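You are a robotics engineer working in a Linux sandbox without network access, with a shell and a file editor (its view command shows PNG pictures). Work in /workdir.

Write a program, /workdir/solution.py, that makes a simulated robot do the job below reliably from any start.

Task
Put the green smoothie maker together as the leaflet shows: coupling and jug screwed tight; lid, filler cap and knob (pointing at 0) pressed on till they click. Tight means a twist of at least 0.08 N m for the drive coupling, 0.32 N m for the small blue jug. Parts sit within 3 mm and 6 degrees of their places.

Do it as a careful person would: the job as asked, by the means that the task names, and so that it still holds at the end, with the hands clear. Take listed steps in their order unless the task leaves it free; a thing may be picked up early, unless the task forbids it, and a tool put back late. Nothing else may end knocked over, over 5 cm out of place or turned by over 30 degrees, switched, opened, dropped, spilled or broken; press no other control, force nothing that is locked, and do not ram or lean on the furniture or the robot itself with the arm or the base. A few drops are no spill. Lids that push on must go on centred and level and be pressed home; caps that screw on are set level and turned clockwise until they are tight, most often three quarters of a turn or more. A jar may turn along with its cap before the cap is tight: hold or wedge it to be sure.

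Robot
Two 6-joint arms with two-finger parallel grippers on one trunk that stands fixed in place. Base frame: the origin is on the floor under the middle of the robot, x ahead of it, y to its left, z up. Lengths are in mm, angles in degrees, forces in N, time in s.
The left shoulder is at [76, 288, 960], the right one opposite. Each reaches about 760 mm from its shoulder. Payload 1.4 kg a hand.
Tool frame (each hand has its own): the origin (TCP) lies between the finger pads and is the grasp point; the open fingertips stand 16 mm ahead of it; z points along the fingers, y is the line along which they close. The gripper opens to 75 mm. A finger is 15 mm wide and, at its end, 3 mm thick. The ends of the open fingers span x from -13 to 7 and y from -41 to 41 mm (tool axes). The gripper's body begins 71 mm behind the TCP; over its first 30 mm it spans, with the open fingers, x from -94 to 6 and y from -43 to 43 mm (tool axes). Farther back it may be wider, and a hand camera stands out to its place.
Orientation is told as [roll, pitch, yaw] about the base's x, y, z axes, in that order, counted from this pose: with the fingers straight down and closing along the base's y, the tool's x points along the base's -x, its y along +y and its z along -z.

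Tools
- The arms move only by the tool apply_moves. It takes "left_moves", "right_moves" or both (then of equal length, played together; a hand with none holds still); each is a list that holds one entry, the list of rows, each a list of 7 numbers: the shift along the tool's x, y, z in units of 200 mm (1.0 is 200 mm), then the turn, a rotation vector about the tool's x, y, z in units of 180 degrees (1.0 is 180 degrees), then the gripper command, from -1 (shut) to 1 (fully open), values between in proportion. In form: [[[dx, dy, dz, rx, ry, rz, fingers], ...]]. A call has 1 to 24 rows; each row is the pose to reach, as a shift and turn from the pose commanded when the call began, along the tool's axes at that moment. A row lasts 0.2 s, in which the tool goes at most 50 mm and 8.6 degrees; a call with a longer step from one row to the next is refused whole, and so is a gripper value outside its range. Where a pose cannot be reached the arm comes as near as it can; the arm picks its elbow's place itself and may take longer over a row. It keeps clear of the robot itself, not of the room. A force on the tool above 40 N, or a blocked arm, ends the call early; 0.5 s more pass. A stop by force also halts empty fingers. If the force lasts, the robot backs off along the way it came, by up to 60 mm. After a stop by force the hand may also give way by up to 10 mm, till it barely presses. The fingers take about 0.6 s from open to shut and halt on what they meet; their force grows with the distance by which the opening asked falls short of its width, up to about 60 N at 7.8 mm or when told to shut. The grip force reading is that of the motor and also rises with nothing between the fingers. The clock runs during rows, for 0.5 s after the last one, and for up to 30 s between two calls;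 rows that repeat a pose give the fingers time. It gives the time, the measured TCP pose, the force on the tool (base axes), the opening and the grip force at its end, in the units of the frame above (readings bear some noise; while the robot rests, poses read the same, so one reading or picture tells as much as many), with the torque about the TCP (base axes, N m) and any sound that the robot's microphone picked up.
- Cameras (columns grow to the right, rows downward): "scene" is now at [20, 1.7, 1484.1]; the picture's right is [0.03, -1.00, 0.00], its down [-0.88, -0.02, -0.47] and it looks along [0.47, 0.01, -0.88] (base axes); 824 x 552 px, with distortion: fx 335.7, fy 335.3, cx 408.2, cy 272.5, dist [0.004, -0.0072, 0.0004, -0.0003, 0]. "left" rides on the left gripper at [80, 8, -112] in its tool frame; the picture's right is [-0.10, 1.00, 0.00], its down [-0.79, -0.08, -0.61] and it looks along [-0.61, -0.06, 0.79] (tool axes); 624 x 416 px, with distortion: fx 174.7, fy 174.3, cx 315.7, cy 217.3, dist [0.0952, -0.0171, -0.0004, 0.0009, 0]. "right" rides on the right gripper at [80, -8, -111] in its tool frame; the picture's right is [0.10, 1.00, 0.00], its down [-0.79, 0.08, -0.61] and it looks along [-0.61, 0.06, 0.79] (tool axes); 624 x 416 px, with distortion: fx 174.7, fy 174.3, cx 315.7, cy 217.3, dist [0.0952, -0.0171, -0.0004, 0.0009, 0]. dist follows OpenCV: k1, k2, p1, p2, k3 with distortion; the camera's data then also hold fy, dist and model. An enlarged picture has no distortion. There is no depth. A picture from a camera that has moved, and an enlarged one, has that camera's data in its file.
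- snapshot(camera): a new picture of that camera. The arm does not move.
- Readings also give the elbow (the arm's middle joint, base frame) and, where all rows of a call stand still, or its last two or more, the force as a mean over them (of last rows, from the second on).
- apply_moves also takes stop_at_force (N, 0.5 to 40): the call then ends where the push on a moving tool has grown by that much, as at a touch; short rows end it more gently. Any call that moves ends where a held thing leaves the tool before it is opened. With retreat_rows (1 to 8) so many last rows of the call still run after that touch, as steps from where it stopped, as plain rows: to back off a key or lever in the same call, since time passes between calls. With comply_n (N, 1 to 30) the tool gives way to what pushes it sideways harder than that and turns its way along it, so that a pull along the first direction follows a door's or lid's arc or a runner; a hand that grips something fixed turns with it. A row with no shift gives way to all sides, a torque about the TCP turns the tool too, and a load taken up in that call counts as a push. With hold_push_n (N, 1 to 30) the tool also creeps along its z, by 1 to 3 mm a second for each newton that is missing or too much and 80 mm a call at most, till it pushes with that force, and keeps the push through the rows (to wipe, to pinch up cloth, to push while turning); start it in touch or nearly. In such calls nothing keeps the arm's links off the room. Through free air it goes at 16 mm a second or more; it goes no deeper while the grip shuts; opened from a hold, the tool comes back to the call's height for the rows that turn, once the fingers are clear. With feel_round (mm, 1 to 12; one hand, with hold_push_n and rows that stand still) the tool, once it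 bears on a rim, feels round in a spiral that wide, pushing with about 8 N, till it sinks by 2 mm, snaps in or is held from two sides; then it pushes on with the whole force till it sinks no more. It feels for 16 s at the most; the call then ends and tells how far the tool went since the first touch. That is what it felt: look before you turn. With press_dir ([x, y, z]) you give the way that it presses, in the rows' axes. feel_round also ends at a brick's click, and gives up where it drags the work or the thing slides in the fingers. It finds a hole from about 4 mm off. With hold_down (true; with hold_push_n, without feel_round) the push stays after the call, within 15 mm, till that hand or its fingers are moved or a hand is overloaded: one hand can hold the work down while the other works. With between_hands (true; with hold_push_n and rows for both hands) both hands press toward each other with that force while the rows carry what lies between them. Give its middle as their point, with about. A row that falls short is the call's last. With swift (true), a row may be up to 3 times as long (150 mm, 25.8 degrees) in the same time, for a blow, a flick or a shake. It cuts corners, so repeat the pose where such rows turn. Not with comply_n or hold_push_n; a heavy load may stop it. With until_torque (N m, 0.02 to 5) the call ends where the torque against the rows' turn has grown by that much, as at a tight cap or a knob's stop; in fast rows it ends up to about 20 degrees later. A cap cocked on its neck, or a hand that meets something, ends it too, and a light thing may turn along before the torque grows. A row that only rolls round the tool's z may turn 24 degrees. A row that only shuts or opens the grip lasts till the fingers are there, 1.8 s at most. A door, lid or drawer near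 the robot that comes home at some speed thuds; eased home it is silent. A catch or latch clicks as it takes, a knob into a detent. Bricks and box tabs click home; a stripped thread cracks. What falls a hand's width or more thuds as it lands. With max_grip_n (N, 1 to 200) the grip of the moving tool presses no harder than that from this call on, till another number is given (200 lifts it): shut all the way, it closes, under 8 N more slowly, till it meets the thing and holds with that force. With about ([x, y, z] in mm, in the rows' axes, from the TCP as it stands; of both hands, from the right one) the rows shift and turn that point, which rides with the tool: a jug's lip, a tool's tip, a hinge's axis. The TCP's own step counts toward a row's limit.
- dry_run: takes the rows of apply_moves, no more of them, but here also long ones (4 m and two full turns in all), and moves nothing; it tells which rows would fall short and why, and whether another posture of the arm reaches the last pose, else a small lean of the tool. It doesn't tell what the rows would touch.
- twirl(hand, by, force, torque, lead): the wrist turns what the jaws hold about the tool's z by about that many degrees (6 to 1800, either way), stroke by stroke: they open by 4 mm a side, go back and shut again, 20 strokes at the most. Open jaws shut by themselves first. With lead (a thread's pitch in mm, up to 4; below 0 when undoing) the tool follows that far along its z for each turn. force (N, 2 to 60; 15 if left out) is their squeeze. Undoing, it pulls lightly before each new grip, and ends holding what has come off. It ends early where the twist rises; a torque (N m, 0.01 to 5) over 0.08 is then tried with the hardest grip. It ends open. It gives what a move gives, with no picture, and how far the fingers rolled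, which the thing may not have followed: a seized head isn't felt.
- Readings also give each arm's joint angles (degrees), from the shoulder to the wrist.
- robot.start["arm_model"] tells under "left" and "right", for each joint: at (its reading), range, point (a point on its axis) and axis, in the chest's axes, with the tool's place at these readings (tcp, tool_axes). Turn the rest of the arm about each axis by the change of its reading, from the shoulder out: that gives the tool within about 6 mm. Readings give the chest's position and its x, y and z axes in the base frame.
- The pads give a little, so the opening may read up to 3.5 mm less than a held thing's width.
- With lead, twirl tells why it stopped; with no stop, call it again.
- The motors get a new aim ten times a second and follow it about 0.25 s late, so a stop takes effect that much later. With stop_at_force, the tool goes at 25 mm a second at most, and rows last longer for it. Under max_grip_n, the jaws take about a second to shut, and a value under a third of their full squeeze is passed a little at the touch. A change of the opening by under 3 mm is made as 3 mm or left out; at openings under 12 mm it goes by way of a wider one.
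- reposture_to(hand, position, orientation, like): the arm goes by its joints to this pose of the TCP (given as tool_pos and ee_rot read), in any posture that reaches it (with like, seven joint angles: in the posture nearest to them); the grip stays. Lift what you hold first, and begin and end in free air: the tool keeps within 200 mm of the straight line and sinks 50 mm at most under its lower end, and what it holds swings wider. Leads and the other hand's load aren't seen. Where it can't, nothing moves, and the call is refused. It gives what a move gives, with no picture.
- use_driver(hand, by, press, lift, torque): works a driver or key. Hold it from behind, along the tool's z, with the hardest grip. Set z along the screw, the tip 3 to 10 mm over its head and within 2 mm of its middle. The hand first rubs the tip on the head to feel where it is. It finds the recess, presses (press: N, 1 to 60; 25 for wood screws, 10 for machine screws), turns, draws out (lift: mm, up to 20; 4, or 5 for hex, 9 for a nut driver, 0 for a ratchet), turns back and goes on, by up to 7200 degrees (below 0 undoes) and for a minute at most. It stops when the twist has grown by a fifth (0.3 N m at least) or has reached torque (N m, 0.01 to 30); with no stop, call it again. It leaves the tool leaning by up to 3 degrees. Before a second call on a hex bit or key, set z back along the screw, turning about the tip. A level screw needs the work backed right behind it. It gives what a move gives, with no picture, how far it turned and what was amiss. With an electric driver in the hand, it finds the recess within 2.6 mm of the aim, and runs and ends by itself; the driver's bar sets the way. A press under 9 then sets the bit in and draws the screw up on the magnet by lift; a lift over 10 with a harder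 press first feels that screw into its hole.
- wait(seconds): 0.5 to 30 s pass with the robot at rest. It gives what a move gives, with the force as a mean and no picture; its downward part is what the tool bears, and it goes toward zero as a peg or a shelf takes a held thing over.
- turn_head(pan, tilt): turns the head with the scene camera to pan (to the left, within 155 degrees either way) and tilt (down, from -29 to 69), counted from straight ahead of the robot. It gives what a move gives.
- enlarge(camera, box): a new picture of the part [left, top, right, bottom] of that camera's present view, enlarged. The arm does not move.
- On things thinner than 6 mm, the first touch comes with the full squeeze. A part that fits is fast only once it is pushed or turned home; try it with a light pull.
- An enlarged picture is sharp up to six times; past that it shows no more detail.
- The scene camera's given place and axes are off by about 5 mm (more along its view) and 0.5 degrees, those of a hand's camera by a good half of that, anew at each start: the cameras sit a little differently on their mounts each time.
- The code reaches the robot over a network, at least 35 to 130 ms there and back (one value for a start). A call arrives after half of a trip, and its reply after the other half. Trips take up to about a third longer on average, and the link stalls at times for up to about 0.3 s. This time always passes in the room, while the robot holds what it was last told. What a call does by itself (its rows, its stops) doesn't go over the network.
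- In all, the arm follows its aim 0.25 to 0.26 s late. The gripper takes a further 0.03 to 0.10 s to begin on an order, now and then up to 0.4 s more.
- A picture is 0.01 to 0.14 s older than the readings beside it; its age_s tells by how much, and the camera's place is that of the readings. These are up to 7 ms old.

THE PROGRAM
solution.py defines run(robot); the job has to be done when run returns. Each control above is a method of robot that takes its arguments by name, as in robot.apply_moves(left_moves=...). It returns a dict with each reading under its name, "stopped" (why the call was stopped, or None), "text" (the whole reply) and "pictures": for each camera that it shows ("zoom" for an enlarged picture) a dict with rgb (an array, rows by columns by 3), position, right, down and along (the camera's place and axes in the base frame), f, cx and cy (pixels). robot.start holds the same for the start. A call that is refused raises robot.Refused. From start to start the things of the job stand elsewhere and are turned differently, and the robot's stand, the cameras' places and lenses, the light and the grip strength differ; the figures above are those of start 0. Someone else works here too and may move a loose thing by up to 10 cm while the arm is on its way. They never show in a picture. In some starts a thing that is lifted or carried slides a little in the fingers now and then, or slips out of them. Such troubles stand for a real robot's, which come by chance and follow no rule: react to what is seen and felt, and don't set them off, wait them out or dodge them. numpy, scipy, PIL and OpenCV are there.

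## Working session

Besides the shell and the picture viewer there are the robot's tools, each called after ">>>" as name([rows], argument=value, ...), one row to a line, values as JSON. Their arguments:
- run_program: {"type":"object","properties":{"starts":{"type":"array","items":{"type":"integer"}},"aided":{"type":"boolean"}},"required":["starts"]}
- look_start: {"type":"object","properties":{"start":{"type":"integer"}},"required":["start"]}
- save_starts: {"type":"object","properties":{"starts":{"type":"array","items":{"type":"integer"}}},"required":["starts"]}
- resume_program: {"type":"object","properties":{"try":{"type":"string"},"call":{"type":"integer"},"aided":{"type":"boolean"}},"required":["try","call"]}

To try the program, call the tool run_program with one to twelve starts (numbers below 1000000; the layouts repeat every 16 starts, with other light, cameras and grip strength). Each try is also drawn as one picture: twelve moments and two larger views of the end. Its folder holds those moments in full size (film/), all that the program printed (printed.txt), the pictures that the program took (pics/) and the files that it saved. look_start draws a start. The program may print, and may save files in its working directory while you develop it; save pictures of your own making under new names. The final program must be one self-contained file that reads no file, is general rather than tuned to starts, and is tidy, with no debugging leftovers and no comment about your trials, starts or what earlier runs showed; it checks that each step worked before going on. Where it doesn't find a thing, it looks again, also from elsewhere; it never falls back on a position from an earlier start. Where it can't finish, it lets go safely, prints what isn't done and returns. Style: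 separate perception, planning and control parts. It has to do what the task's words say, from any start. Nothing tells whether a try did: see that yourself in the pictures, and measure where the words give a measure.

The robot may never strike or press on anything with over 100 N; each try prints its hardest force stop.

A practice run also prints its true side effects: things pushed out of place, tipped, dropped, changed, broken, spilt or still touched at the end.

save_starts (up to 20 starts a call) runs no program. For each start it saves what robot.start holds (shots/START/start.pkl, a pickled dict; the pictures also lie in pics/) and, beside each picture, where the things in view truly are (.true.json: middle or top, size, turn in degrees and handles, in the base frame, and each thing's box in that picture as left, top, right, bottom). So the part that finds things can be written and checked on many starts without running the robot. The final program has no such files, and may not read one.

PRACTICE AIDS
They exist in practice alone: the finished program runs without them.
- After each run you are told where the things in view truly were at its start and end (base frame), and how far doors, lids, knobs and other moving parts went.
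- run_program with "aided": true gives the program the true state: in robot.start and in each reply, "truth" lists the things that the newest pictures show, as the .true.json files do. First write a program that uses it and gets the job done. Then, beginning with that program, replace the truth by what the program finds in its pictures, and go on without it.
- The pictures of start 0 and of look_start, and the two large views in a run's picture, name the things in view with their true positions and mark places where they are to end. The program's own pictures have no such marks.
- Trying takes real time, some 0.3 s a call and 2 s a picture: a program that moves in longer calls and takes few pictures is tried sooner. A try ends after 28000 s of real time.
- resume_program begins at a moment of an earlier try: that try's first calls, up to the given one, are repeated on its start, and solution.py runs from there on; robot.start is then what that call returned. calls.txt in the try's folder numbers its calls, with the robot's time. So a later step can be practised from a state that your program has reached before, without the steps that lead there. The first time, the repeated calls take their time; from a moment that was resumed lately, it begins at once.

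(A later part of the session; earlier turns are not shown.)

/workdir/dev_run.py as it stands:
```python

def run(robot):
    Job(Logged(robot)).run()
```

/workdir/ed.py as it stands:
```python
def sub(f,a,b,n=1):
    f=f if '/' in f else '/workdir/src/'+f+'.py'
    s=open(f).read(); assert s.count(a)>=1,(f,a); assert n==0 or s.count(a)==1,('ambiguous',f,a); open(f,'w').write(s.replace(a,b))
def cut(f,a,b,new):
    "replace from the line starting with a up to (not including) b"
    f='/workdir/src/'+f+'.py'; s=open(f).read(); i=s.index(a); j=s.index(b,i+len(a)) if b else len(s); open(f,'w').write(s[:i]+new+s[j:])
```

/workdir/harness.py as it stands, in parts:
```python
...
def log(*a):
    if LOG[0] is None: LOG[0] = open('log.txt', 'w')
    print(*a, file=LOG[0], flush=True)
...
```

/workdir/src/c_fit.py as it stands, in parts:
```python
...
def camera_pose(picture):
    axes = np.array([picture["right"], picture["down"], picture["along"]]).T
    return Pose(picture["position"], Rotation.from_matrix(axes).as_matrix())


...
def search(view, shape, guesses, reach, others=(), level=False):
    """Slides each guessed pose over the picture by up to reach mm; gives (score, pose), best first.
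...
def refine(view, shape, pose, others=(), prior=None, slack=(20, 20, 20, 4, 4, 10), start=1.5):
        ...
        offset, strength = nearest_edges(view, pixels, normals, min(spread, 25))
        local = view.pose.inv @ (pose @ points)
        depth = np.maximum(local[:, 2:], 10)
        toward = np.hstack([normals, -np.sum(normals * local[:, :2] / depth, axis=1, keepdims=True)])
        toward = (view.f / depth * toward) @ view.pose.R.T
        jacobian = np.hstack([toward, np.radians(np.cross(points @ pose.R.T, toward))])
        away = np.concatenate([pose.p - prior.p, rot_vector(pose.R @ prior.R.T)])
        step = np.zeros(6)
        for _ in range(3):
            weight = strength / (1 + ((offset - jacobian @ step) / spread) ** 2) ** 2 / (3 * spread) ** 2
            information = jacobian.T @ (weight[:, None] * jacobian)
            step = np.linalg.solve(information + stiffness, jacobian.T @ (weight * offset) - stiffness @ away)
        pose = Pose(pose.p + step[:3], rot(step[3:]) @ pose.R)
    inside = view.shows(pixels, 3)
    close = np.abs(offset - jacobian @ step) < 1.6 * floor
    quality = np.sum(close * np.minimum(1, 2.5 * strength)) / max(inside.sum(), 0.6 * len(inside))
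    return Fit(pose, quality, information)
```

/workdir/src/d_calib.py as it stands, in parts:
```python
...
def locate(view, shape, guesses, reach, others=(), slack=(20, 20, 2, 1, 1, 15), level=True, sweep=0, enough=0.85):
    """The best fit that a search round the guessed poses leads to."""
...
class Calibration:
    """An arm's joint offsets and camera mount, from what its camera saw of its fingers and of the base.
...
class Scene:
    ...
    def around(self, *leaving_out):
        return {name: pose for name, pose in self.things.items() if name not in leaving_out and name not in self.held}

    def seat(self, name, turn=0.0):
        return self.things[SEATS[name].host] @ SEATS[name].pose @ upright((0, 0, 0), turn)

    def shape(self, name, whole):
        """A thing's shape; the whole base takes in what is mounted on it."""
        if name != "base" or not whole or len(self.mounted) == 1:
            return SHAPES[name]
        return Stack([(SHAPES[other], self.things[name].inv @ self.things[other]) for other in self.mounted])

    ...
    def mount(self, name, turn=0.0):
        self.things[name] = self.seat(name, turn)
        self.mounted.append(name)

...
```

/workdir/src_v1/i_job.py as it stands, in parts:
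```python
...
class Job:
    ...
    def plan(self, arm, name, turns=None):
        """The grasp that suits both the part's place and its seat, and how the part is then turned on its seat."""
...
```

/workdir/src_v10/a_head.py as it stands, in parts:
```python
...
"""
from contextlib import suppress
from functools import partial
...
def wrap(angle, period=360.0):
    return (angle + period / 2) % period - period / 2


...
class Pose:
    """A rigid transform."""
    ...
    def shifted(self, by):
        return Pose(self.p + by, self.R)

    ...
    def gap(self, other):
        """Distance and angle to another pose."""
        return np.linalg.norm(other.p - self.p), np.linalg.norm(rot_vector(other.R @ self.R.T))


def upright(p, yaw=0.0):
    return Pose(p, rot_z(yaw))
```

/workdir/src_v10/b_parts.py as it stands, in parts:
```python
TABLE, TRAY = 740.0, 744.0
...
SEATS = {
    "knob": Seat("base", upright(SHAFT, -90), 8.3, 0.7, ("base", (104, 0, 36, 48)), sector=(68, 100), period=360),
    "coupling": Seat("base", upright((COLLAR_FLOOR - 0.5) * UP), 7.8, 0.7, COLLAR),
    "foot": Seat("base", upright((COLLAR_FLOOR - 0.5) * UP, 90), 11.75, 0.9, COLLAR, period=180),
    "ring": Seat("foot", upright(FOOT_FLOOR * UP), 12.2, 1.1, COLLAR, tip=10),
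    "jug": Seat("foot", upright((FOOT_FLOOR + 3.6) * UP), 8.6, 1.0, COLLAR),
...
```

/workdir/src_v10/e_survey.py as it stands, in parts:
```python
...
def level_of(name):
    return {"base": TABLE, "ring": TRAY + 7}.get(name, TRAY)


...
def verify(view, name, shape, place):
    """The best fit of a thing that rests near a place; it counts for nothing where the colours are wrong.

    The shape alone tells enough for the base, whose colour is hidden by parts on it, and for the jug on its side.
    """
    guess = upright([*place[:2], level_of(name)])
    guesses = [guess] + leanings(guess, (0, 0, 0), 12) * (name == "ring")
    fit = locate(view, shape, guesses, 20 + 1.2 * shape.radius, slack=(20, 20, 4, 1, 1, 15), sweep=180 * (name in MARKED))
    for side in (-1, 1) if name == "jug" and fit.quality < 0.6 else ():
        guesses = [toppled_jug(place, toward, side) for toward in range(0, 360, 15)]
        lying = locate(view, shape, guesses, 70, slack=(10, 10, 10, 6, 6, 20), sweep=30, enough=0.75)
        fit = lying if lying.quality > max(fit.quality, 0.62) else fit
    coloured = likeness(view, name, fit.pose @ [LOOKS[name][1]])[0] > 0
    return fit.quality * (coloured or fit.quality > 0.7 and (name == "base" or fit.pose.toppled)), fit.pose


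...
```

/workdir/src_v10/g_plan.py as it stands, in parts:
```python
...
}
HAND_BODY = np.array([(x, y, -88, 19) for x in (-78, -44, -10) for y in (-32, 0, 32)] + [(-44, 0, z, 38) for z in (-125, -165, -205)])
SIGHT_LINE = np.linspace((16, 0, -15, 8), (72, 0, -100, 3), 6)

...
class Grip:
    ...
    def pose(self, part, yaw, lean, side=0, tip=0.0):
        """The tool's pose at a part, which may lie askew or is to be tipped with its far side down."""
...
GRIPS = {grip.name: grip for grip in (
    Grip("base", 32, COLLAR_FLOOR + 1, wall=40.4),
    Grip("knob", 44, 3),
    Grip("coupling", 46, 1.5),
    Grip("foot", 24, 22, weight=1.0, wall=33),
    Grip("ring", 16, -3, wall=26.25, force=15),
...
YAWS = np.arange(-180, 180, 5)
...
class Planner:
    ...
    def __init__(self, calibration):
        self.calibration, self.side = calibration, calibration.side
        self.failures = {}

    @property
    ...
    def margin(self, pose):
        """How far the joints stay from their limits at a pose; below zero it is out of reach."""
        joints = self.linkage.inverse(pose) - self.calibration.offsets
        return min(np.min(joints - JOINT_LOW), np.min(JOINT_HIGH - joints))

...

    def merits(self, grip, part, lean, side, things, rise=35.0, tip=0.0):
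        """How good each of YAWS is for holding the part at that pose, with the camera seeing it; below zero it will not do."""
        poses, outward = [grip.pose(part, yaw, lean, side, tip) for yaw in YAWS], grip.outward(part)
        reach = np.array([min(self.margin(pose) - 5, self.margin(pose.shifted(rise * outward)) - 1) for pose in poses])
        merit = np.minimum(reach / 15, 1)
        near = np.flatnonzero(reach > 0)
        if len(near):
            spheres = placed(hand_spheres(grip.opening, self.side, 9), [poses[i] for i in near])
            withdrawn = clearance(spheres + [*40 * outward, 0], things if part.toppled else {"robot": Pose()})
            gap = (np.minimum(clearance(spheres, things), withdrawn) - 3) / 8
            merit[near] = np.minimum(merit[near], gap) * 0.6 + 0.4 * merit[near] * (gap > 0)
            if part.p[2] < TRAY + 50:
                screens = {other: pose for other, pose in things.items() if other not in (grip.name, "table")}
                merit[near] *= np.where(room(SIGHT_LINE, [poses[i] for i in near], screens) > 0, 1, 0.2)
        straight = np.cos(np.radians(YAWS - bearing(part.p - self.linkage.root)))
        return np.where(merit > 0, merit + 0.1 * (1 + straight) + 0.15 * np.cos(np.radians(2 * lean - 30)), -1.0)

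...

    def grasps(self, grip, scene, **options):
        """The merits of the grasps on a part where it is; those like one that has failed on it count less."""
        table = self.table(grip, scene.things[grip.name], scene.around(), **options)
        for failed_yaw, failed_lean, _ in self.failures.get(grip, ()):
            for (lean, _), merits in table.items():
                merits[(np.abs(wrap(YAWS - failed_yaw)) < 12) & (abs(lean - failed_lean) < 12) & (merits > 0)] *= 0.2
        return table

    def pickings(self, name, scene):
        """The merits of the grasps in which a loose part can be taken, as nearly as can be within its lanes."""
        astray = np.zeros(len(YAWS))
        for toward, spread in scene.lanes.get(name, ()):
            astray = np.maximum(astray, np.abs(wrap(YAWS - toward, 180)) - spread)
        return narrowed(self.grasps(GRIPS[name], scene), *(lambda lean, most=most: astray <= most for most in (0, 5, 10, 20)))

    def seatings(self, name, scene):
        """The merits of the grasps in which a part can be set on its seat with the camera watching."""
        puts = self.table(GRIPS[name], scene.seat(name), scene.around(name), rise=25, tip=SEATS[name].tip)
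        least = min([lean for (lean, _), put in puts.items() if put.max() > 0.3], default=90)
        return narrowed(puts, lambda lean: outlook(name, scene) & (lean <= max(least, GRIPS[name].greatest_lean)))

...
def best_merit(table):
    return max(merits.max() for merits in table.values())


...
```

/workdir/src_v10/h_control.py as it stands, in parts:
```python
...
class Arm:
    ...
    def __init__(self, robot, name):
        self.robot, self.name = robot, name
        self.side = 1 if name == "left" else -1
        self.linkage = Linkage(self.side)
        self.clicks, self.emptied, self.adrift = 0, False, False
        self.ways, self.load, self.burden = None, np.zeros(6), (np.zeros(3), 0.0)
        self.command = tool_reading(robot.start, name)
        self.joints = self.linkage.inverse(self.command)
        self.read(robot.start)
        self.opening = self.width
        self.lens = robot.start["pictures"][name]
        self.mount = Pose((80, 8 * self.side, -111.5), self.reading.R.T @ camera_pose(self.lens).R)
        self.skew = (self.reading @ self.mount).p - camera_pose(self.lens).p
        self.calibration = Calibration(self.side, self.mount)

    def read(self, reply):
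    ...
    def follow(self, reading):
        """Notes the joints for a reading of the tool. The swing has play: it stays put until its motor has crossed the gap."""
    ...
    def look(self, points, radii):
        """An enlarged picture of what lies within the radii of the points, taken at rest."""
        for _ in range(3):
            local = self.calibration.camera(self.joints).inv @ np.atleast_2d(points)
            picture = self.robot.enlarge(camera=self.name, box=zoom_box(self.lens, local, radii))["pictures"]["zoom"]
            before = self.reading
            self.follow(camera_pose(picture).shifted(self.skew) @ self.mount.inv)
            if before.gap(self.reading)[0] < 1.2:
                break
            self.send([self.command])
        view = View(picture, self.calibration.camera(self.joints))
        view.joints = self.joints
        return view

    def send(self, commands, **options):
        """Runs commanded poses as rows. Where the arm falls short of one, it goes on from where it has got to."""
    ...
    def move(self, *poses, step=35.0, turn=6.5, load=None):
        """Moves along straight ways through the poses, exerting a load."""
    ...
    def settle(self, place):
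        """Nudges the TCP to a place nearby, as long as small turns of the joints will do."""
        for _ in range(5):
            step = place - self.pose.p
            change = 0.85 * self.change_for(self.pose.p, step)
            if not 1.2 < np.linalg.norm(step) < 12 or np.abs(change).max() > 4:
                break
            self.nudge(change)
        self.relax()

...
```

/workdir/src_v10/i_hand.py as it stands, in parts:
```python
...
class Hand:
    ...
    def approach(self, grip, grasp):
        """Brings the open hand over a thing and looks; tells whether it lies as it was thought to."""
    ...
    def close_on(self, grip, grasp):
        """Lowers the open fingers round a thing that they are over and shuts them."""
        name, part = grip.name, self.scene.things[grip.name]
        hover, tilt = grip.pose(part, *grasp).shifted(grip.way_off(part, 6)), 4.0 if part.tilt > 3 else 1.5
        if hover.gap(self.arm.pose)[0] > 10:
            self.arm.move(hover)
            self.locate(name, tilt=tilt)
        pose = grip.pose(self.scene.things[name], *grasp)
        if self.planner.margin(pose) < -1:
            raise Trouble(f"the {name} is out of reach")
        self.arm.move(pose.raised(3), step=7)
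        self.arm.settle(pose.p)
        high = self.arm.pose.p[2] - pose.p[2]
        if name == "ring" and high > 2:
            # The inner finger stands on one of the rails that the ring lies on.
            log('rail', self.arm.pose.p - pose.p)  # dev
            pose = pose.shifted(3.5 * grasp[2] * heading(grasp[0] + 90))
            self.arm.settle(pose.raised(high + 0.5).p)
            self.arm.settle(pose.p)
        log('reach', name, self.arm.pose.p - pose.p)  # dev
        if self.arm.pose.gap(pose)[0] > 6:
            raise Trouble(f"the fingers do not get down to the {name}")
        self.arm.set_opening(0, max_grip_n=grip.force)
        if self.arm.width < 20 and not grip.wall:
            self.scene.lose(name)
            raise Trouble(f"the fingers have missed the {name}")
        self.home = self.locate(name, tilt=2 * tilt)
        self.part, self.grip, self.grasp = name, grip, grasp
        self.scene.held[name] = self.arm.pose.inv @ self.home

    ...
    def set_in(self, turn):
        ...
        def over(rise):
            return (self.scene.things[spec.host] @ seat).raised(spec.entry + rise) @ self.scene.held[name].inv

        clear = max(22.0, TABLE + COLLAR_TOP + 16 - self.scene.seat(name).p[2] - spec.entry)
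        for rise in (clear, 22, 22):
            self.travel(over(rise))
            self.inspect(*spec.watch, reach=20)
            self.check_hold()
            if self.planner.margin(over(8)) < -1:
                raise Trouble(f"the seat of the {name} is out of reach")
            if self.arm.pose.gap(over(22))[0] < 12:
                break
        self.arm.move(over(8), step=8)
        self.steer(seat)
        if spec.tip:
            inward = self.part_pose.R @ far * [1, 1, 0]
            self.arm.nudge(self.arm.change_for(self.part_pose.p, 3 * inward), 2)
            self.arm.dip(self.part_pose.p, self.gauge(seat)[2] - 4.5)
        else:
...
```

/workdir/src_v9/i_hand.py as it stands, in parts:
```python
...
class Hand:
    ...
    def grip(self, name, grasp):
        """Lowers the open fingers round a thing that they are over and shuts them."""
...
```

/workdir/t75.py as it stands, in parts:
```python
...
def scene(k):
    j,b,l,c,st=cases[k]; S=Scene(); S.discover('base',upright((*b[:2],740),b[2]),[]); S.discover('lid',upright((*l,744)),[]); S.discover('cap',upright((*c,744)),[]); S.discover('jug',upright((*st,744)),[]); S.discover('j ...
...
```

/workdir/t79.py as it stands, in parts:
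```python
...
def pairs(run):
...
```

```bash
cd /workdir; cat src/d_calib.py; sed -n 1,226p src/c_fit.py | grep -n "def \|class " ; cat t80.py; cat t79.py
```

```text
def settle_fit(view, shape, pose, others, slack, sweep):
    """Refines a rough pose, trying the yaws within sweep on the way."""
    rough = refine(view, shape, pose, others, slack=slack, start=1.5 + shape.radius / 25).pose
    if sweep:
        turns = np.arange(-sweep, sweep + 1, 1.5 if sweep < 20 else 3)
        rough = pointer_yaw(view, rough) if shape is SHAPES["knob"] else best_yaw(view, shape, rough, turns, others)
        pose = pose @ upright((0, 0, 0), wrap(rough.yaw - pose.yaw))
    return refine(view, shape, rough, others, prior=pose, slack=slack, start=1.2)


def locate(view, shape, guesses, reach, others=(), slack=(20, 20, 2, 1, 1, 15), level=True, sweep=0, enough=0.85):
    """The best fit that a search round the guessed poses leads to."""
    best = Fit(guesses[0], 0.0, np.zeros((6, 6)))
    for _, pose in search(view, shape, guesses, reach, others, level)[:4]:
        best = max(best, settle_fit(view, shape, pose, others, slack, sweep), key=lambda fit: fit.quality)
        if best.quality > enough:
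            break
    return best


def variants(view, pose, middle, depth, tilt, yaw=0):
    """The pose, nearer and farther along the line of sight, tipped to and from the camera, and turned."""
    point = pose @ middle
    ahead = unit(point - view.pose.p)
    return [pose.turned(a * unit(np.cross(ahead, UP)) + b * UP, point).shifted(d * ahead)
            for d in np.linspace(-depth, depth, 1 + 2 * int(np.ceil(depth / 10))) for a in sorted({-tilt, 0, tilt}) for b in sorted({-yaw, 0, yaw})]


def leanings(pose, middle, tilt):
    """The pose, tipped to all sides."""
    return [pose.turned(tilt * heading(a), pose @ middle) for a in range(0, 360, 45)]


# =============================================================================
# Perception: where a hand and its camera truly are
# =============================================================================


class Calibration:
    """An arm's joint offsets and camera mount, from what its camera saw of its fingers and of the base.

    The values are six joint offsets, a turn of the mount and a rise of the whole arm.
    """

    PRIOR = np.array([1.5] * 3 + [3.0] * 3 + [0.3] * 3 + [2.0])
    LANDMARK_PRIOR = np.array([25.0, 25.0, 8.0])
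    NOISE = np.array([0.6] * 3 + [0.25] * 3)

    def __init__(self, side, mount):
        self.side, self.mount = side, mount
        self.values = np.zeros(10)
        self.linkage = Linkage(side)
        self.middle = self.linkage.inverse(Pose([420, 260 * side, 850], tool_axes(0, 0)))
        self.sightings = []
        self.landmarks = []

    @property
    def offsets(self):
        return self.values[:6]

    def _linkage(self, values):
        """The true linkage: in the middle of its reach the offsets turn the tool but hardly shift it."""
        linkage = Linkage(self.side)
        linkage.root += linkage.forward(self.middle).p - linkage.forward(self.middle + values[:6]).p + values[9] * UP
        return linkage

    def _camera(self, joints, linkage, values):
        return linkage.forward(joints + values[:6]) @ Pose(R=rot(values[6:9])) @ self.mount

    def tool(self, joints):
        return self.linkage.forward(joints + self.offsets)

    def camera(self, joints):
        return self._camera(joints, self.linkage, self.values)

    def fit_mount(self, view, opening):
        """Corrects the camera's place on the hand by the fingertips; tells whether they were clear to see."""
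        tool = view.pose @ self.mount.inv
        fit = locate(view, finger_outlines(opening), variants(view, tool, (0, 0, 0), 6, 0), 14,
                     slack=(5, 5, 5, 0.3, 0.3, 0.3), level=False)
        if fit.quality > 0.85:
            self.mount = fit.pose.inv @ view.pose
        return fit.quality > 0.85

    def add_landmark(self, expected):
        """Begins a series of sightings of the base, which stands near that pose."""
        self.landmarks.append([upright([*expected.p[:2], TABLE], expected.yaw), np.zeros(3)])

    def landmark(self, index=-1, shift=None):
        expected, known = self.landmarks[index]
        x, y, yaw = known if shift is None else shift
        return upright(expected.p + [x, y, 0], expected.yaw + yaw)

    def note(self, view, fit):
        """Adds a sighting of the last landmark; the one that then fits worst is dropped if it is far off."""
        spread = np.linalg.inv(fit.information + 1e-4 * np.eye(6)) + np.diag(self.NOISE ** 2)
        self.sightings.append((len(self.landmarks) - 1, view.joints, view.pose.inv @ fit.pose,
                               np.linalg.inv(np.linalg.cholesky(spread))))
        misfits = self._solve()
        if len(misfits) > 2 and misfits.max() > 4.5:
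            del self.sightings[misfits.argmax()]
            self._solve()

    def _solve(self):
        def residuals(values):
            shifts, linkage = values[10:].reshape(-1, 3), self._linkage(values)
            parts = [values[:10] / self.PRIOR, (shifts / self.LANDMARK_PRIOR).ravel()]
            for index, joints, seen, whiten in self.sightings:
                pose, place = self._camera(joints, linkage, values) @ seen, self.landmark(index, shifts[index])
                misfit = whiten @ np.concatenate([pose.p - place.p, rot_vector(pose.R @ place.R.T)])
                parts.append(misfit / (1 + misfit @ misfit / 9) ** 0.25)
            return np.concatenate(parts)

        start = np.concatenate([self.values] + [shift for _, shift in self.landmarks])
        result = least_squares(residuals, start, ftol=1e-4)
        self.values = result.x[:10]
        self.linkage = self._linkage(self.values)
        for landmark, shift in zip(self.landmarks, result.x[10:].reshape(-1, 3)):
            landmark[1] = shift
        misfits = np.linalg.norm(result.fun[len(start):].reshape(-1, 6), axis=1)
        log('cal', self.values, fp(self.landmark()), misfits)  # dev
        return misfits


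# =============================================================================
# Perception: keeping track of the things
# =============================================================================


def extent(name):
    """Spheres (x, y, z, radius) that hold what is to be seen of a thing."""
    shape = SHAPES[name]
    special = {"base": [(0, 0, 98, 55), (96, 0, 25, 58)], "foot": [(0, 0, 14, 47)],
               "jug": [(0, 0, 135, 62), (0, 0, 20, 46), (85, 0, 100, 35)]}
    return special.get(name, [(0, 0, shape.height / 2, 1.15 * shape.radius)])


class Scene:
    """Where the things stand, which of them are mounted on the base and fastened there, and where one sits in a hand."""

    def __init__(self):
        self.things = {"table": Pose(), "robot": Pose()}
        self.mounted = ["base"]
        self.fastened = set()
        self.held = {}
        self.places, self.stands, self.lanes = [], {}, {}
        self.worktop = None

    def around(self, *leaving_out):
        return {name: pose for name, pose in self.things.items() if name not in leaving_out and name not in self.held}

    def seat(self, name, turn=0.0):
        return self.things[SEATS[name].host] @ SEATS[name].pose @ upright((0, 0, 0), turn)

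    def shape(self, name, whole):
        """A thing's shape; the whole base takes in what is mounted on it."""
        if name != "base" or not whole or len(self.mounted) == 1:
            return SHAPES[name]
        return Stack([(SHAPES[other], self.things[name].inv @ self.things[other]) for other in self.mounted])

    def update(self, name, pose):
        """Notes a thing's pose; what is mounted or lies on the base moves along."""
        old = self.things.get(name)
        if name in self.mounted and old:
            change = pose @ old.inv if name == "base" else Pose(pose.p - old.p)
            self.things.update({other: change @ self.things[other] for other in self.things
                                if other in self.mounted or not self.on_worktop(other)})
        self.things[name] = pose

    def discover(self, name, pose, lanes):
        """Notes a thing that was seen from afar, standing or lying on the worktop."""
        self.lanes[name] = lanes
        log('lanes', name, lanes) if lanes else 0  # dev
        self.update(name, pose if pose.toppled else upright([*pose.p[:2], level_of(name)], pose.yaw))
        if not pose.toppled:
            self.places.append(pose.p)
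            self.stands[name] = pose.p

    def on_worktop(self, name):
        return self.things[name].p[2] < TRAY + 20 or self.things[name].toppled

    def lose(self, name):
        """Notes that a loose part is not where it was thought to be."""
        if name not in self.mounted:
            del self.things[name]

    def mount(self, name, turn=0.0):
        self.things[name] = self.seat(name, turn)
        self.mounted.append(name)

    def unmount(self, name, found):
        """Notes that a part is not on its seat but at that pose as seen from there, or at an unknown place."""
        self.mounted.remove(name)
        del self.things[name]
        if found:
            self.things[name] = self.seat(name) @ found

    def dropped(self, name, pose):
        """Notes that a part has left the fingers at that pose: it lies below, on its host or on the worktop."""
        seat = self.seat(name)
        over_host = np.linalg.norm((pose.p - seat.p)[:2]) < 25 and pose.p[2] > seat.p[2] - 5
        self.things[name] = upright([*pose.p[:2], min(seat.p[2] + 4, pose.p[2]) if over_host else level_of(name)], pose.yaw)

    def screens(self, arm, name):
        """What may hide a thing from a hand's camera."""
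        near = [(SHAPES[other], pose) for other, pose in self.around(name).items()
                if other in SHAPES and other != "jug" and np.linalg.norm((pose.p - arm.pose.p)[:2]) < 170]
        held = [(SHAPES[other], arm.pose @ pose) for other, pose in self.held.items() if other != name]
        return [(Fingers(arm.width + 2 * (arm.opening == 0)), arm.pose), *near, *held]

    def expected(self, arm, name):
        return arm.pose @ self.held[name] if name in self.held else self.things[name]

    def sight(self, arm, name, *spheres, reach=8.0, tilt=1.5):
        """Fits a thing in the hand's picture, within reach (mm) and tilt of where it is thought to be."""
        shape, spheres = SHAPES[name], np.array(spheres or extent(name), float)
        view = arm.look(self.expected(arm, name) @ spheres[:, :3], spheres[:, 3] + reach)
        guess, others = self.expected(arm, name), self.screens(arm, name)
        slack = [4 + reach / 2] * 3 + [tilt, tilt, 8]
        if name == "base":
            guess, slack[2] = upright([*guess.p[:2], np.clip(guess.p[2], TABLE - 3, TABLE + 3)], guess.yaw), 2 * tilt
        sweep = {"base": (0, 15), "knob": (15, 15), "foot": (15, 90), "jug": (15, 180)}.get(name, (0, 0))[reach > 22]

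        def merit(fit):
            return fit.quality - 0.08 * np.linalg.norm((fit.pose.p - guess.p) * [1, 1, 2]) / max(reach, 10)

        guesses = variants(view, guess, spheres[0, :3], min(reach, 20), 4 * (tilt > 2) * max(1, tilt / 5), 8 * (sweep > 0))
        if tilt > 2 and name in ("jug", "ring"):
            guesses += leanings(guess, spheres[0, :3], 4 if name == "jug" else 12)
        fit = settle_fit(view, shape, guess, others, slack, sweep)
        for tries, span, level in (([guess], reach, name not in self.held and tilt < 5), (guesses, reach + 8, False)):
            if merit(fit) < (0.83 if reach > 8 or tries is not guesses else 0.7):
                fit = max(fit, locate(view, shape, tries, span, others, slack, level, sweep), key=merit)
        show(view, [(shape, fit.pose)], '%s %.2f' % (name, fit.quality), others)  # dev
        log('held' if name in self.held else 'look', name, fp(fit.pose), 'q %.2f' % fit.quality, 'moved', fit.pose.p - guess.p, 'true', arm.robot.tinfo(name))  # dev
        return view, fit

    def credible(self, arm, name, fit, reach):
        """Whether a fit is good, within reach of where the thing was and, if that stands, at its level."""
        expected = self.expected(arm, name)
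        stands = name not in self.held and self.on_worktop(name) and not expected.toppled
        level = level_of(name) if stands else expected.p[2]
        return fit.sure and fit.pose.gap(expected)[0] < reach and abs(fit.pose.p[2] - level) < 14

    def inspect(self, arm, name, *spheres, reach=8.0, tilt=1.5):
        """Finds a thing anew, standing or in the hand, and gives its pose; a doubtful sighting is taken again."""
        _, fit = self.sight(arm, name, *spheres, reach=reach, tilt=tilt)
        if not self.credible(arm, name, fit, reach):
            arm.rest()
            _, fit = self.sight(arm, name, *spheres, reach=reach + 6, tilt=2 * tilt)
        if not self.credible(arm, name, fit, 2 * reach + 12):
            raise Trouble(f"the {name} is not where it was")
        if name in self.held:
            self.held[name] = arm.pose.inv @ fit.pose
        else:
            self.update(name, fit.pose)
        return fit.pose
7:def camera_pose(picture):
12:class View:
15:    def __init__(self, picture, pose=None):
28:    def project(self, points):
32:    def ray(self, pixels):
36:    def on_level(self, pixels, z):
40:    def scale(self, point):
44:    def shows(self, pixels, border=2):
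48:    def tone(self):
56:    def grain(self, shrink):
67:def sample(image, pixels):
73:def hidden(points, eye, solids, grow):
83:def visible_edges(view, shape, pose, others=(), marks=False):
91:def edge_pixels(view, pose, points, tangents):
97:def double_angle(normals):
101:def best_yaw(view, shape, pose, turns, others, doubt=0.1):
113:def pointer_yaw(view, pose):
121:def match_template(view, pixels, normals, reach, shrink):
136:def search(view, shape, guesses, reach, others=(), level=False):
161:def nearest_edges(view, pixels, normals, spread):
180:class Fit:
183:    def __init__(self, pose, quality, information):
187:    def sure(self):
192:def refine(view, shape, pose, others=(), prior=None, slack=(20, 20, 20, 4, 4, 10), start=1.5):
import sys, glob, pickle, cv2, time, re, numpy as np
from solution import *
np.set_printoptions(precision=1, suppress=True)
def load(f):
    d = pickle.load(open(f,'rb'))
    return View(dict(f=d['f'], cx=d['c'][0], cy=d['c'][1], rgb=cv2.imdecode(d['png'],1)), Pose(*d['cam']))
if __name__=='__main__':
  n=0
  for d in sorted(glob.glob('runs/0[345]*_start*')):
    try: L=[l for l in open(d+'/log.txt') if l.startswith('find base')]
    except OSError: continue
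    bad=[]
    for i,l in enumerate(L):
        m=re.match(r'find base \[(.*?)\] \[(.*?)\] yaw (\S+) tilt \S+ q (\S+) true base \[(.*?)\] yaw (\S+)',l)
        if not m: continue
        n+=1
        q=float(m[4]); e=abs(wrap(float(m[3])-float(m[6]))); dist=np.linalg.norm(np.array(m[2].split(),float)[:2]-np.array(m[5].split(),float)[:2])
        if dist<30 and (e>8 or q<0.7): bad.append((i,q,round(e)))
    if bad: print(d,bad)
  print(n)
import json, glob, numpy as np, re, sys
import solution as S
np.set_printoptions(precision=2, suppress=True, linewidth=200)
def pairs(run):
    calls=[l.split() for l in open(f'{run}/calls.txt')]
    zooms=sorted(glob.glob(f'{run}/pics/*_zoom.json'), key=lambda f:int(f.split('/')[-1].split('_')[0]))
    nums=[int(c[0]) for c in calls if c[-1]=='enlarge']
    rd={}
    for l in open(f'{run}/log.txt'):
        m=re.match(r'\s+#(\d+) t\S+ apply.* ([lr]) rows \d+ p\[([^\]]+)\]', l)
        if m: rd[int(m[1])]=(m[2], np.array(m[3].split(),float))
    out={'l':[], 'r':[]}
    for n,f in zip(nums,zooms):
        if n-1 in rd:
            j=json.load(open(f)); side,p=rd[n-1]
            if j['position'][2]<1300: out[side].append((p,S.camera_pose(j),n))
    return out
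if __name__=='__main__':
  for run in sys.argv[1:]:
    P=pairs(run)
    for side,name,sg in (('l','left',1),('r','right',-1)):
        if len(P[side])<10: continue
        # camera frame -> nominal tool frame
        right=np.array([-0.10*sg,1,0]); down=np.array([-0.79,-0.08*sg,-0.61]); along=np.array([-0.61,-0.06*sg,0.79])
        Rm=S.Rotation.from_matrix(np.array([right,down,along]).T).as_matrix()
        A=np.vstack([np.hstack([c.R@Rm.T,np.eye(3)]) for p,c,n in P[side]]); b=np.concatenate([c.p-p for p,c,n in P[side]])
        w=np.ones(len(b))
        for it in range(10):
            x=np.linalg.lstsq(A*w[:,None],b*w,rcond=None)[0]; r=b-A@x; w=1/np.sqrt(1+(r/0.15)**2)
        e=np.linalg.norm(r.reshape(-1,3),axis=1)
        print(run[5:],side,len(e),'mount',x[:3],'shift',x[3:],'res median %.2f p90 %.2f'%(np.median(e),np.percentile(e,90)))
```

```bash
cd /workdir; cat ed.py; cat t59.py; cat t81.py; cat build.sh
```

```text
def sub(f,a,b,n=1):
    f=f if '/' in f else '/workdir/src/'+f+'.py'
    s=open(f).read(); assert s.count(a)>=1,(f,a); assert n==0 or s.count(a)==1,('ambiguous',f,a); open(f,'w').write(s.replace(a,b))
def cut(f,a,b,new):
    "replace from the line starting with a up to (not including) b"
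    f='/workdir/src/'+f+'.py'; s=open(f).read(); i=s.index(a); j=s.index(b,i+len(a)) if b else len(s); open(f,'w').write(s[:i]+new+s[j:])
from solution import *
import glob,json,re,sys
def load(f):
    j=json.load(open(f[:-3]+'json')); j['rgb']=cv2.imread(f)[...,::-1]; return j
def scene_at(d,which):
    S=Scene(); L=open(d+'/log.txt').read().split('\n'); idx=[i for i,l in enumerate(L) if 'turn_' in l]
    for i in idx[:which+1]:
        for l in L[i+1:]:
            if l.startswith('lanes'): continue
            if not l.startswith('find'): break
            nm=l.split()[1]; p=np.array([float(x) for x in re.findall(r'\[(.*?)\]',l)[1].split()]); q=float(l.split(' q ')[1].split()[0]); yaw=float(l.split('yaw')[1].split()[0])
            if q>0.7 or q>.45 and nm=='jug':
                S.discover(nm,upright(p,yaw),[])
                if nm=='base': pb=p
    num=lambda f:int(os.path.basename(f).split('_')[0])
    fs=sorted([f for f in glob.glob(d+'/pics/*_scene.png') if num(f)],key=num); k=num(fs[which])
    f=min([f for f in glob.glob(d+'/pics/*_zoom.png') if num(f)>k],key=num); v=View(load(f))
    v.pose=v.pose.shifted(S.things['base'].p-pb)
    S.worktop=Worktop(v,S.things['base']); return S,v
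if __name__=='__main__':
    ims=[]
    for w in (2,4):
        S,v=scene_at('runs/031_start147',w)
        for n in ('knob','coupling','foot','ring'): S.mount(n)
        sp=free_spots('jug',S); print(SHAPES['jug'].radius,sp[:,:2].tolist())
        im=v.rgb[...,::-1].copy(); im[S.worktop.cluttered>0]=(im[S.worktop.cluttered>0]*.5+[120,0,120]).astype(np.uint8)
        for u in v.project(np.array(S.places)).astype(int): cv2.circle(im,tuple(u),2,(0,255,255),-1)
        if len(sp):
            for u in v.project(sp).astype(int): cv2.circle(im,tuple(u),1,(0,255,0),-1)
        ims.append(cv2.resize(im[150:520,150:700],None,fx=1.4,fy=1.4))
    cv2.imwrite('/tmp/m.png',np.hstack(ims))
from t80 import *
cases=[('050_start225',0),('030_start140',2),('030_start140',3),('031_start144',0),('031_start144',7),('031_start154',1),('035_start174',0),('044_start215',1),('044_start218',1),('050_start223',0),('049_start226',0),('044_start210',0),('044_start211',0),('044_start217',0)]
ims=[]
for r,i in cases:
    d='runs/'+r
    fs=sorted(glob.glob(d+'/dbg/*findbase.pkl'), key=lambda f:int(f.split('/')[-1].split('_')[0]))
    if not fs: continue
    l=[l for l in open(d+'/log.txt') if l.startswith('find base')][i]
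    place=np.array([*map(float,re.findall(r'\[(.*?)\]',l)[0].split()),TRAY]); v=load(fs[i]); sh=SHAPES['base']
    t=time.time(); guess=upright([*place[:2],TABLE]); sl=(20,20,4,1,1,15)
    f=locate(v,sh,[guess],20+1.2*sh.radius,slack=sl,sweep=180); t1=time.time()
    g=locate(v,sh,[upright([*f.pose.p[:2],TABLE],f.pose.yaw+180)],15,slack=sl,sweep=15); t2=time.time()
    h=locate(v,sh,[upright(guess.p,a) for a in range(0,360,30)],20+1.2*sh.radius,slack=sl,sweep=18)
    print(r,i,place[:2],'now',f.pose.p,'%.0f q%.2f %.1fs'%(f.pose.yaw,f.quality,t1-t),'| flip',g.pose.p,'%.0f q%.2f'%(g.pose.yaw,g.quality),'| all',h.pose.p,'%.0f q%.2f %.1fs'%(h.pose.yaw,h.quality,time.time()-t2),l[l.index('true base')+9:-7])
#!/bin/bash
# build.sh [extra dev files...] -> solution.py
cd /workdir
cat $(for f in a_head f_kin b_models b_parts c_fit d_calib e_survey g_plan h_control i_hand j_job; do [ -f src/$f.py ] && echo src/$f.py; done) "$@" > solution.py
python3 -c "import solution" && echo built $(wc -l < solution.py)
```

```bash
cd /workdir; cat > /tmp/e.py <<'EOF'
from ed import *
# 1 base flip
sub('e_survey','''    for side in (-1, 1) if name == "jug" and fit.quality < 0.6 else ():
''','''    if name == "base" and fit.quality < 0.85:
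        ways = [upright([*fit.pose.p[:2], TABLE], fit.pose.yaw + turn) for turn in (0, 180)]
        fit = max(fit, *(locate(view, shape, [way], 15, slack=slack, sweep=15) for way in ways), key=lambda fit: fit.quality)
    for side in (-1, 1) if name == "jug" and fit.quality < 0.6 else ():
''')
sub('e_survey','''    guess = upright([*place[:2], level_of(name)])
''','''    guess, slack = upright([*place[:2], level_of(name)]), (20, 20, 4, 1, 1, 15)
''')
sub('e_survey','''20 + 1.2 * shape.radius, slack=(20, 20, 4, 1, 1, 15), sweep''','''20 + 1.2 * shape.radius, slack=slack, sweep''')
# 2 mount
sub('h_control','''        self.mount = Pose((80, 8 * self.side, -111.5), self.reading.R.T @ camera_pose(self.lens).R)
        self.skew = (self.reading @ self.mount).p - camera_pose(self.lens).p
        self.calibration = Calibration(self.side, self.mount)
''','''        self.mount, self.pairs = Pose(R=self.reading.R.T @ camera_pose(self.lens).R), []
        self.align(self.lens)
        self.calibration = Calibration(self.side, self.mount)

    def align(self, picture):
        """Learns from a picture taken at rest how its camera's given place follows from the reading: by a mount and a skew."""
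        usual = np.array([80, 8 * self.side, -111.5])
        self.pairs.append((np.hstack([self.reading.R, -np.eye(3)]), camera_pose(picture).p - self.reading @ usual))
        rows, gaps = map(np.concatenate, zip(*self.pairs))
        shifts = np.linalg.solve(rows.T @ rows + np.diag([0.02] * 3 + [0.0002] * 3), rows.T @ gaps)
        self.mount, self.skew = Pose(usual + shifts[:3], self.mount.R), shifts[3:]
        log('align', self.mount.p, self.skew)  # dev
''')
sub('h_control','''            before = self.reading
            self.follow(camera_pose(picture).shifted(self.skew) @ self.mount.inv)
            if before.gap(self.reading)[0] < 1.2:
                break
            self.send([self.command])
''','''            before, shown = self.reading, camera_pose(picture).shifted(self.skew) @ self.mount.inv
            if before.gap(shown)[0] < 1.2:
                self.follow(shown)
                break
            self.send([self.command])
            if before.gap(self.reading)[0] < 0.4:
                self.align(picture)
                break
''')
# 3 heel
sub('g_plan','''HAND_BODY = np.array([(x, y, -88, 19) for x in (-78, -44, -10) for y in (-32, 0, 32)] + [(-44, 0, z, 38) for z in (-125, -165, -205)])
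''','''HAND_BODY = np.array([*((x, y, -88, 19) for x in (-78, -44, -10) for y in (-32, 0, 32)), *((-86, y, -63, 9) for y in range(-32, 33, 16)),
                      *((-44, 0, z, 38) for z in (-125, -165, -205))])
''')
# 4 shunning
sub('a_head','from contextlib import suppress','from contextlib import contextmanager, suppress')
sub('g_plan','''        self.failures = {}
''','''        self.failures, self.spare = [], 3.0
''')
cut('g_plan','    def grasps(self, grip, scene','    def pickings','''    @contextmanager
    def trial(self, grip, part, grasp):
        """Notes a grasp on a part at that pose as failed, unless all goes well."""
        self.failures.append((grip, part, grasp))
        yield
        self.failures.pop()

    def grasps(self, grip, scene, **options):
        """The merits of the grasps on a part where it is; those like one that has failed on it there count less."""
        part = scene.things[grip.name]
        table = self.table(grip, part, scene.around(), **options)
        for failed, place, (failed_yaw, failed_lean, _) in self.failures:
            for (lean, _), merits in table.items() if failed is grip and part.gap(place)[0] < 20 else ():
                alike = (np.abs(wrap(YAWS - failed_yaw)) < 12) & (abs(lean - failed_lean) < 12) & (merits > 0.1)
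                merits[alike] = 0.1 + 0.2 * (merits[alike] - 0.1)
        return table

''')
sub('i_hand','''        for _ in range(3):
            choice = plan()
            if choice is None:
                return None
            if self.approach(grip, choice[0]):
                break
        self.planner.failures.setdefault(grip, []).append(choice[0])
        self.close_on(grip, choice[0])
        self.planner.failures[grip].pop()
        return choice[1]
''','''        for tries_left in (2, 1, 0):
            choice = plan()
            if choice is None:
                return None
            with self.planner.trial(grip, self.scene.things[grip.name], choice[0]):
                if self.approach(grip, choice[0]) or not tries_left:
                    self.close_on(grip, choice[0])
                    return choice[1]
''')
# 5 spare
sub('g_plan','''    def merits(self, grip, part, lean, side, things, rise=35.0, tip=0.0):''','''    def merits(self, grip, part, lean, side, things, rise=35.0, tip=0.0, spare=0.0):''')
sub('g_plan','''self.margin(pose.shifted(rise * outward)) - 1) for pose in poses])
''','''self.margin(pose.shifted(rise * outward)) - 1) for pose in poses]) - spare
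''')
sub('g_plan','''        """The merits of the grasps in which a part can be set on its seat with the camera watching."""
        puts = self.table(GRIPS[name], scene.seat(name), scene.around(name), rise=25, tip=SEATS[name].tip)
''','''        """The merits of the grasps in which a part can be set on its seat with the camera watching, with reach to spare."""
        for spare in np.arange(self.spare, -1, -3):
            puts = self.table(GRIPS[name], scene.seat(name), scene.around(name), rise=25, tip=SEATS[name].tip, spare=spare)
            if best_merit(puts) > 0.3:
                break
''')
sub('i_hand','''            if self.planner.margin(over(8)) < -1:
''','''            if self.planner.margin(over(8)) < -1:
                self.planner.spare += 3
''')
# 6
sub('i_hand','''            self.arm.move(hover)
            self.locate(name, tilt=tilt)
''','''            self.arm.move(hover)
            with suppress(Trouble):
                self.locate(name, tilt=tilt)
''')
sub('h_control','''            if not 1.2 < np.linalg.norm(step) < 12 or np.abs(change).max() > 4:
''','''            if not 1.2 < np.linalg.norm(step) < 12 or np.abs(change).max() > 4 or self.force[2] > 14:
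''')
EOF
python3 /tmp/e.py; ./build.sh harness.py dev_run.py; grep -n "reach knob\|reach jug\|reach cap\|reach lid" runs/050_start*/log.txt | head -40
```

```text
built 2445
runs/050_start220/log.txt:81:reach knob [0.6 0.3 0.4]
runs/050_start220/log.txt:808:reach jug [-0.7 -0.1  0.2]
runs/050_start220/log.txt:850:reach jug [-0.3 -0.1  1.1]
runs/050_start220/log.txt:889:reach jug [-0.8  0.1  0.1]
runs/050_start220/log.txt:930:reach jug [-0.3 -0.4 -1.5]
runs/050_start220/log.txt:976:reach jug [0.7 0.4 1. ]
runs/050_start220/log.txt:1005:reach lid [ 0.2 -0.4 -0.1]
runs/050_start220/log.txt:1049:reach cap [-1.  -0.3 -0.9]
runs/050_start223/log.txt:81:reach knob [ 0.8 -0.8 -0.3]
runs/050_start223/log.txt:104:reach knob [0.6 0.3 0.4]
runs/050_start223/log.txt:243:reach knob [-0.1  0.5  0.4]
runs/050_start223/log.txt:759:reach jug [-0.2 -0.  -1.2]
runs/050_start223/log.txt:784:reach jug [-1.7  2.  -1.8]
runs/050_start223/log.txt:838:reach jug [ 0.1 -0.  -0.2]
runs/050_start223/log.txt:879:reach jug [-0.8  0.7  1. ]
runs/050_start223/log.txt:918:reach jug [-0.8  0.7  1. ]
runs/050_start223/log.txt:958:reach jug [0.1 0.3 0.6]
runs/050_start223/log.txt:990:reach lid [ 0.5  0.1 -0.1]
runs/050_start223/log.txt:1044:reach cap [0.6 0.7 0.9]
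runs/050_start224/log.txt:113:reach knob [-0.2 -1.6 13.7]
runs/050_start225/log.txt:117:reach knob [-0.  -0.1  0.1]
runs/050_start225/log.txt:709:reach jug [-0.7  0.1  0.7]
runs/050_start225/log.txt:755:reach jug [ 1.4  0.3 -0.4]
runs/050_start225/log.txt:797:reach jug [-1.1 -0.7  0.3]
runs/050_start225/log.txt:830:reach jug [-0.1 -0.  -1.3]
runs/050_start225/log.txt:872:reach jug [ 0.1 -1.5 -1.4]
runs/050_start225/log.txt:917:reach lid [ 0.8 -0.5  0.5]
runs/050_start225/log.txt:976:reach cap [-1.4  0.4 -0.5]
runs/050_start229/log.txt:74:reach knob [ 0.5 -0.2  0.2]
runs/050_start229/log.txt:99:reach knob [0.4 0.4 1.3]
runs/050_start229/log.txt:207:reach knob [0.1 0.5 0.8]
runs/050_start229/log.txt:817:reach jug [0.3 0.2 0.7]
runs/050_start229/log.txt:864:reach jug [-0.2  0.4 -0.8]
runs/050_start229/log.txt:901:reach jug [0.7 0.1 0.4]
runs/050_start229/log.txt:938:reach jug [ 0.1 -0.4  0.1]
runs/050_start229/log.txt:982:reach jug [ 0.3 -0.3 -0.5]
runs/050_start229/log.txt:1003:reach jug [-0.4 -0.4 -0.7]
runs/050_start229/log.txt:1026:reach lid [-1.  -0.3 -0.5]
runs/050_start229/log.txt:1070:reach cap [ 0.3 -0.   0.2]
```

```bash
cd /workdir; sed -n 100,114p runs/050_start224/log.txt | cut -c1-200; cat > t82.py <<'EOF'
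import glob,re,numpy as np
out=[]
for d in sorted(glob.glob('runs/04[4-8]_start*')+glob.glob('runs/050_start*')):
    try: L=open(d+'/log.txt').read().split('\n')
    except OSError: continue
    for i,l in enumerate(L):
        if l.startswith('reach'):
            e=np.array(re.findall(r'\[(.*?)\]',l)[0].split(),float); F=[]
            j=i-1
            while L[j].lstrip().startswith('#') or L[j].startswith('rail'):
                m=re.search(r'F\[(.*?)\]',L[j])
                if m: F.append(float(m[1].split()[2]))
                j-=1
            out.append((max(F[1:] or [0]),np.linalg.norm(e),l.split()[1],d))
a=np.array([o[0] for o in out if o[1]<2.5]); print(len(a),np.percentile(a,[50,90,99,100]))
for o in out:
    if o[1]>=3 or o[0]>10: print('%.1f %.1f'%o[:2],*o[2:])
EOF
python3 t82.py
```

```text
look knob [177.9 159.6 748.6] yaw 64.3 tilt 0.6 q 0.94 moved [-2.5 -1.1  4.6] true knob [183. 162. 744.] yaw 65.0 tilt 0
  #108 t110.2 apply  l rows 1 p[177.1 155.3 781.7] F[1.1 0.6 0.2] T[0.03, 0.03, -0.05] w44.1/0 
  #110 t111.2 apply  l rows 1 p[176.9 155.5 781.4] F[ 0.2 -0.2  0.6] T[-0.01, 0.01, -0.03] w44.1/0 
  #112 t112.2 apply  l rows 1 p[176.9 155.5 781.4] F[0.5 0.5 0. ] T[0.02, 0.02, -0.04] w44.1/0 
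  #114 t113.3 apply  l rows 1 p[176.8 155.5 781.4] F[ 0.3 -0.4  0.6] T[0.04, -0.01, 0.02] w44.1/0 
look knob [177.4 159.4 748.1] yaw 64.1 tilt 0.6 q 0.94 moved [-0.5 -0.2 -0.5] true knob [183. 162. 744.] yaw 65.0 tilt 0
  #115 t114.6 apply  l rows 3 p[179.3 155.1 768.9] F[-0.9  1.8  5.1] T[-0.11, -0.49, 0.0] w43.9/0 
  #116 t115.4 apply  l rows 1 p[178.2 153.9 768.7] F[-0.3  1.8  6.8] T[-0.18, -0.67, 0.11] w43.9/0 
  #117 t116.3 apply  l rows 1 p[178.8 154.7 768.4] F[-0.8  1.9 11.9] T[-0.37, -1.18, 0.13] w43.9/0 
  #118 t117.1 apply  l rows 1 p[178.4 153.8 768.1] F[ 0.1  2.8 16.3] T[-0.48, -1.63, 0.29] w43.7/0 
  #119 t118.0 apply  l rows 1 p[179.3 153.7 767.7] F[ 1.2  3.1 21.5] T[-0.69, -2.16, 0.29] w43.9/0 
  #120 t118.8 apply  l rows 1 p[179.  152.7 767.3] F[ 2.   5.  26.1] T[-0.81, -2.79, 0.5] w43.7/0 
  #121 t119.7 apply  l rows 1 p[178.5 152.9 772.4] F[1.1 0.8 2.5] T[-0.07, -0.39, 0.02] w44.1/0 
reach knob [-0.2 -1.6 13.7]
TROUBLE knob the fingers do not get down to the knob
325 [ 0.9    1.7    8.684 12.6  ]
5.5 3.0 coupling runs/044_start208
1.0 3.0 jug runs/044_start209
0.8 3.2 coupling runs/044_start210
11.5 1.3 ring runs/044_start210
0.6 4.0 jug runs/044_start210
12.1 0.7 ring runs/044_start211
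0.8 3.3 coupling runs/044_start212
0.4 3.9 coupling runs/044_start219
0.4 4.0 coupling runs/044_start219
-1.4 3.5 jug runs/045_start215
1.4 3.5 jug runs/047_start179
0.9 3.8 coupling runs/050_start220
1.3 8.0 coupling runs/050_start223
12.6 0.6 ring runs/050_start223
1.1 3.2 jug runs/050_start223
26.1 13.8 knob runs/050_start224
1.7 3.0 coupling runs/050_start229
```

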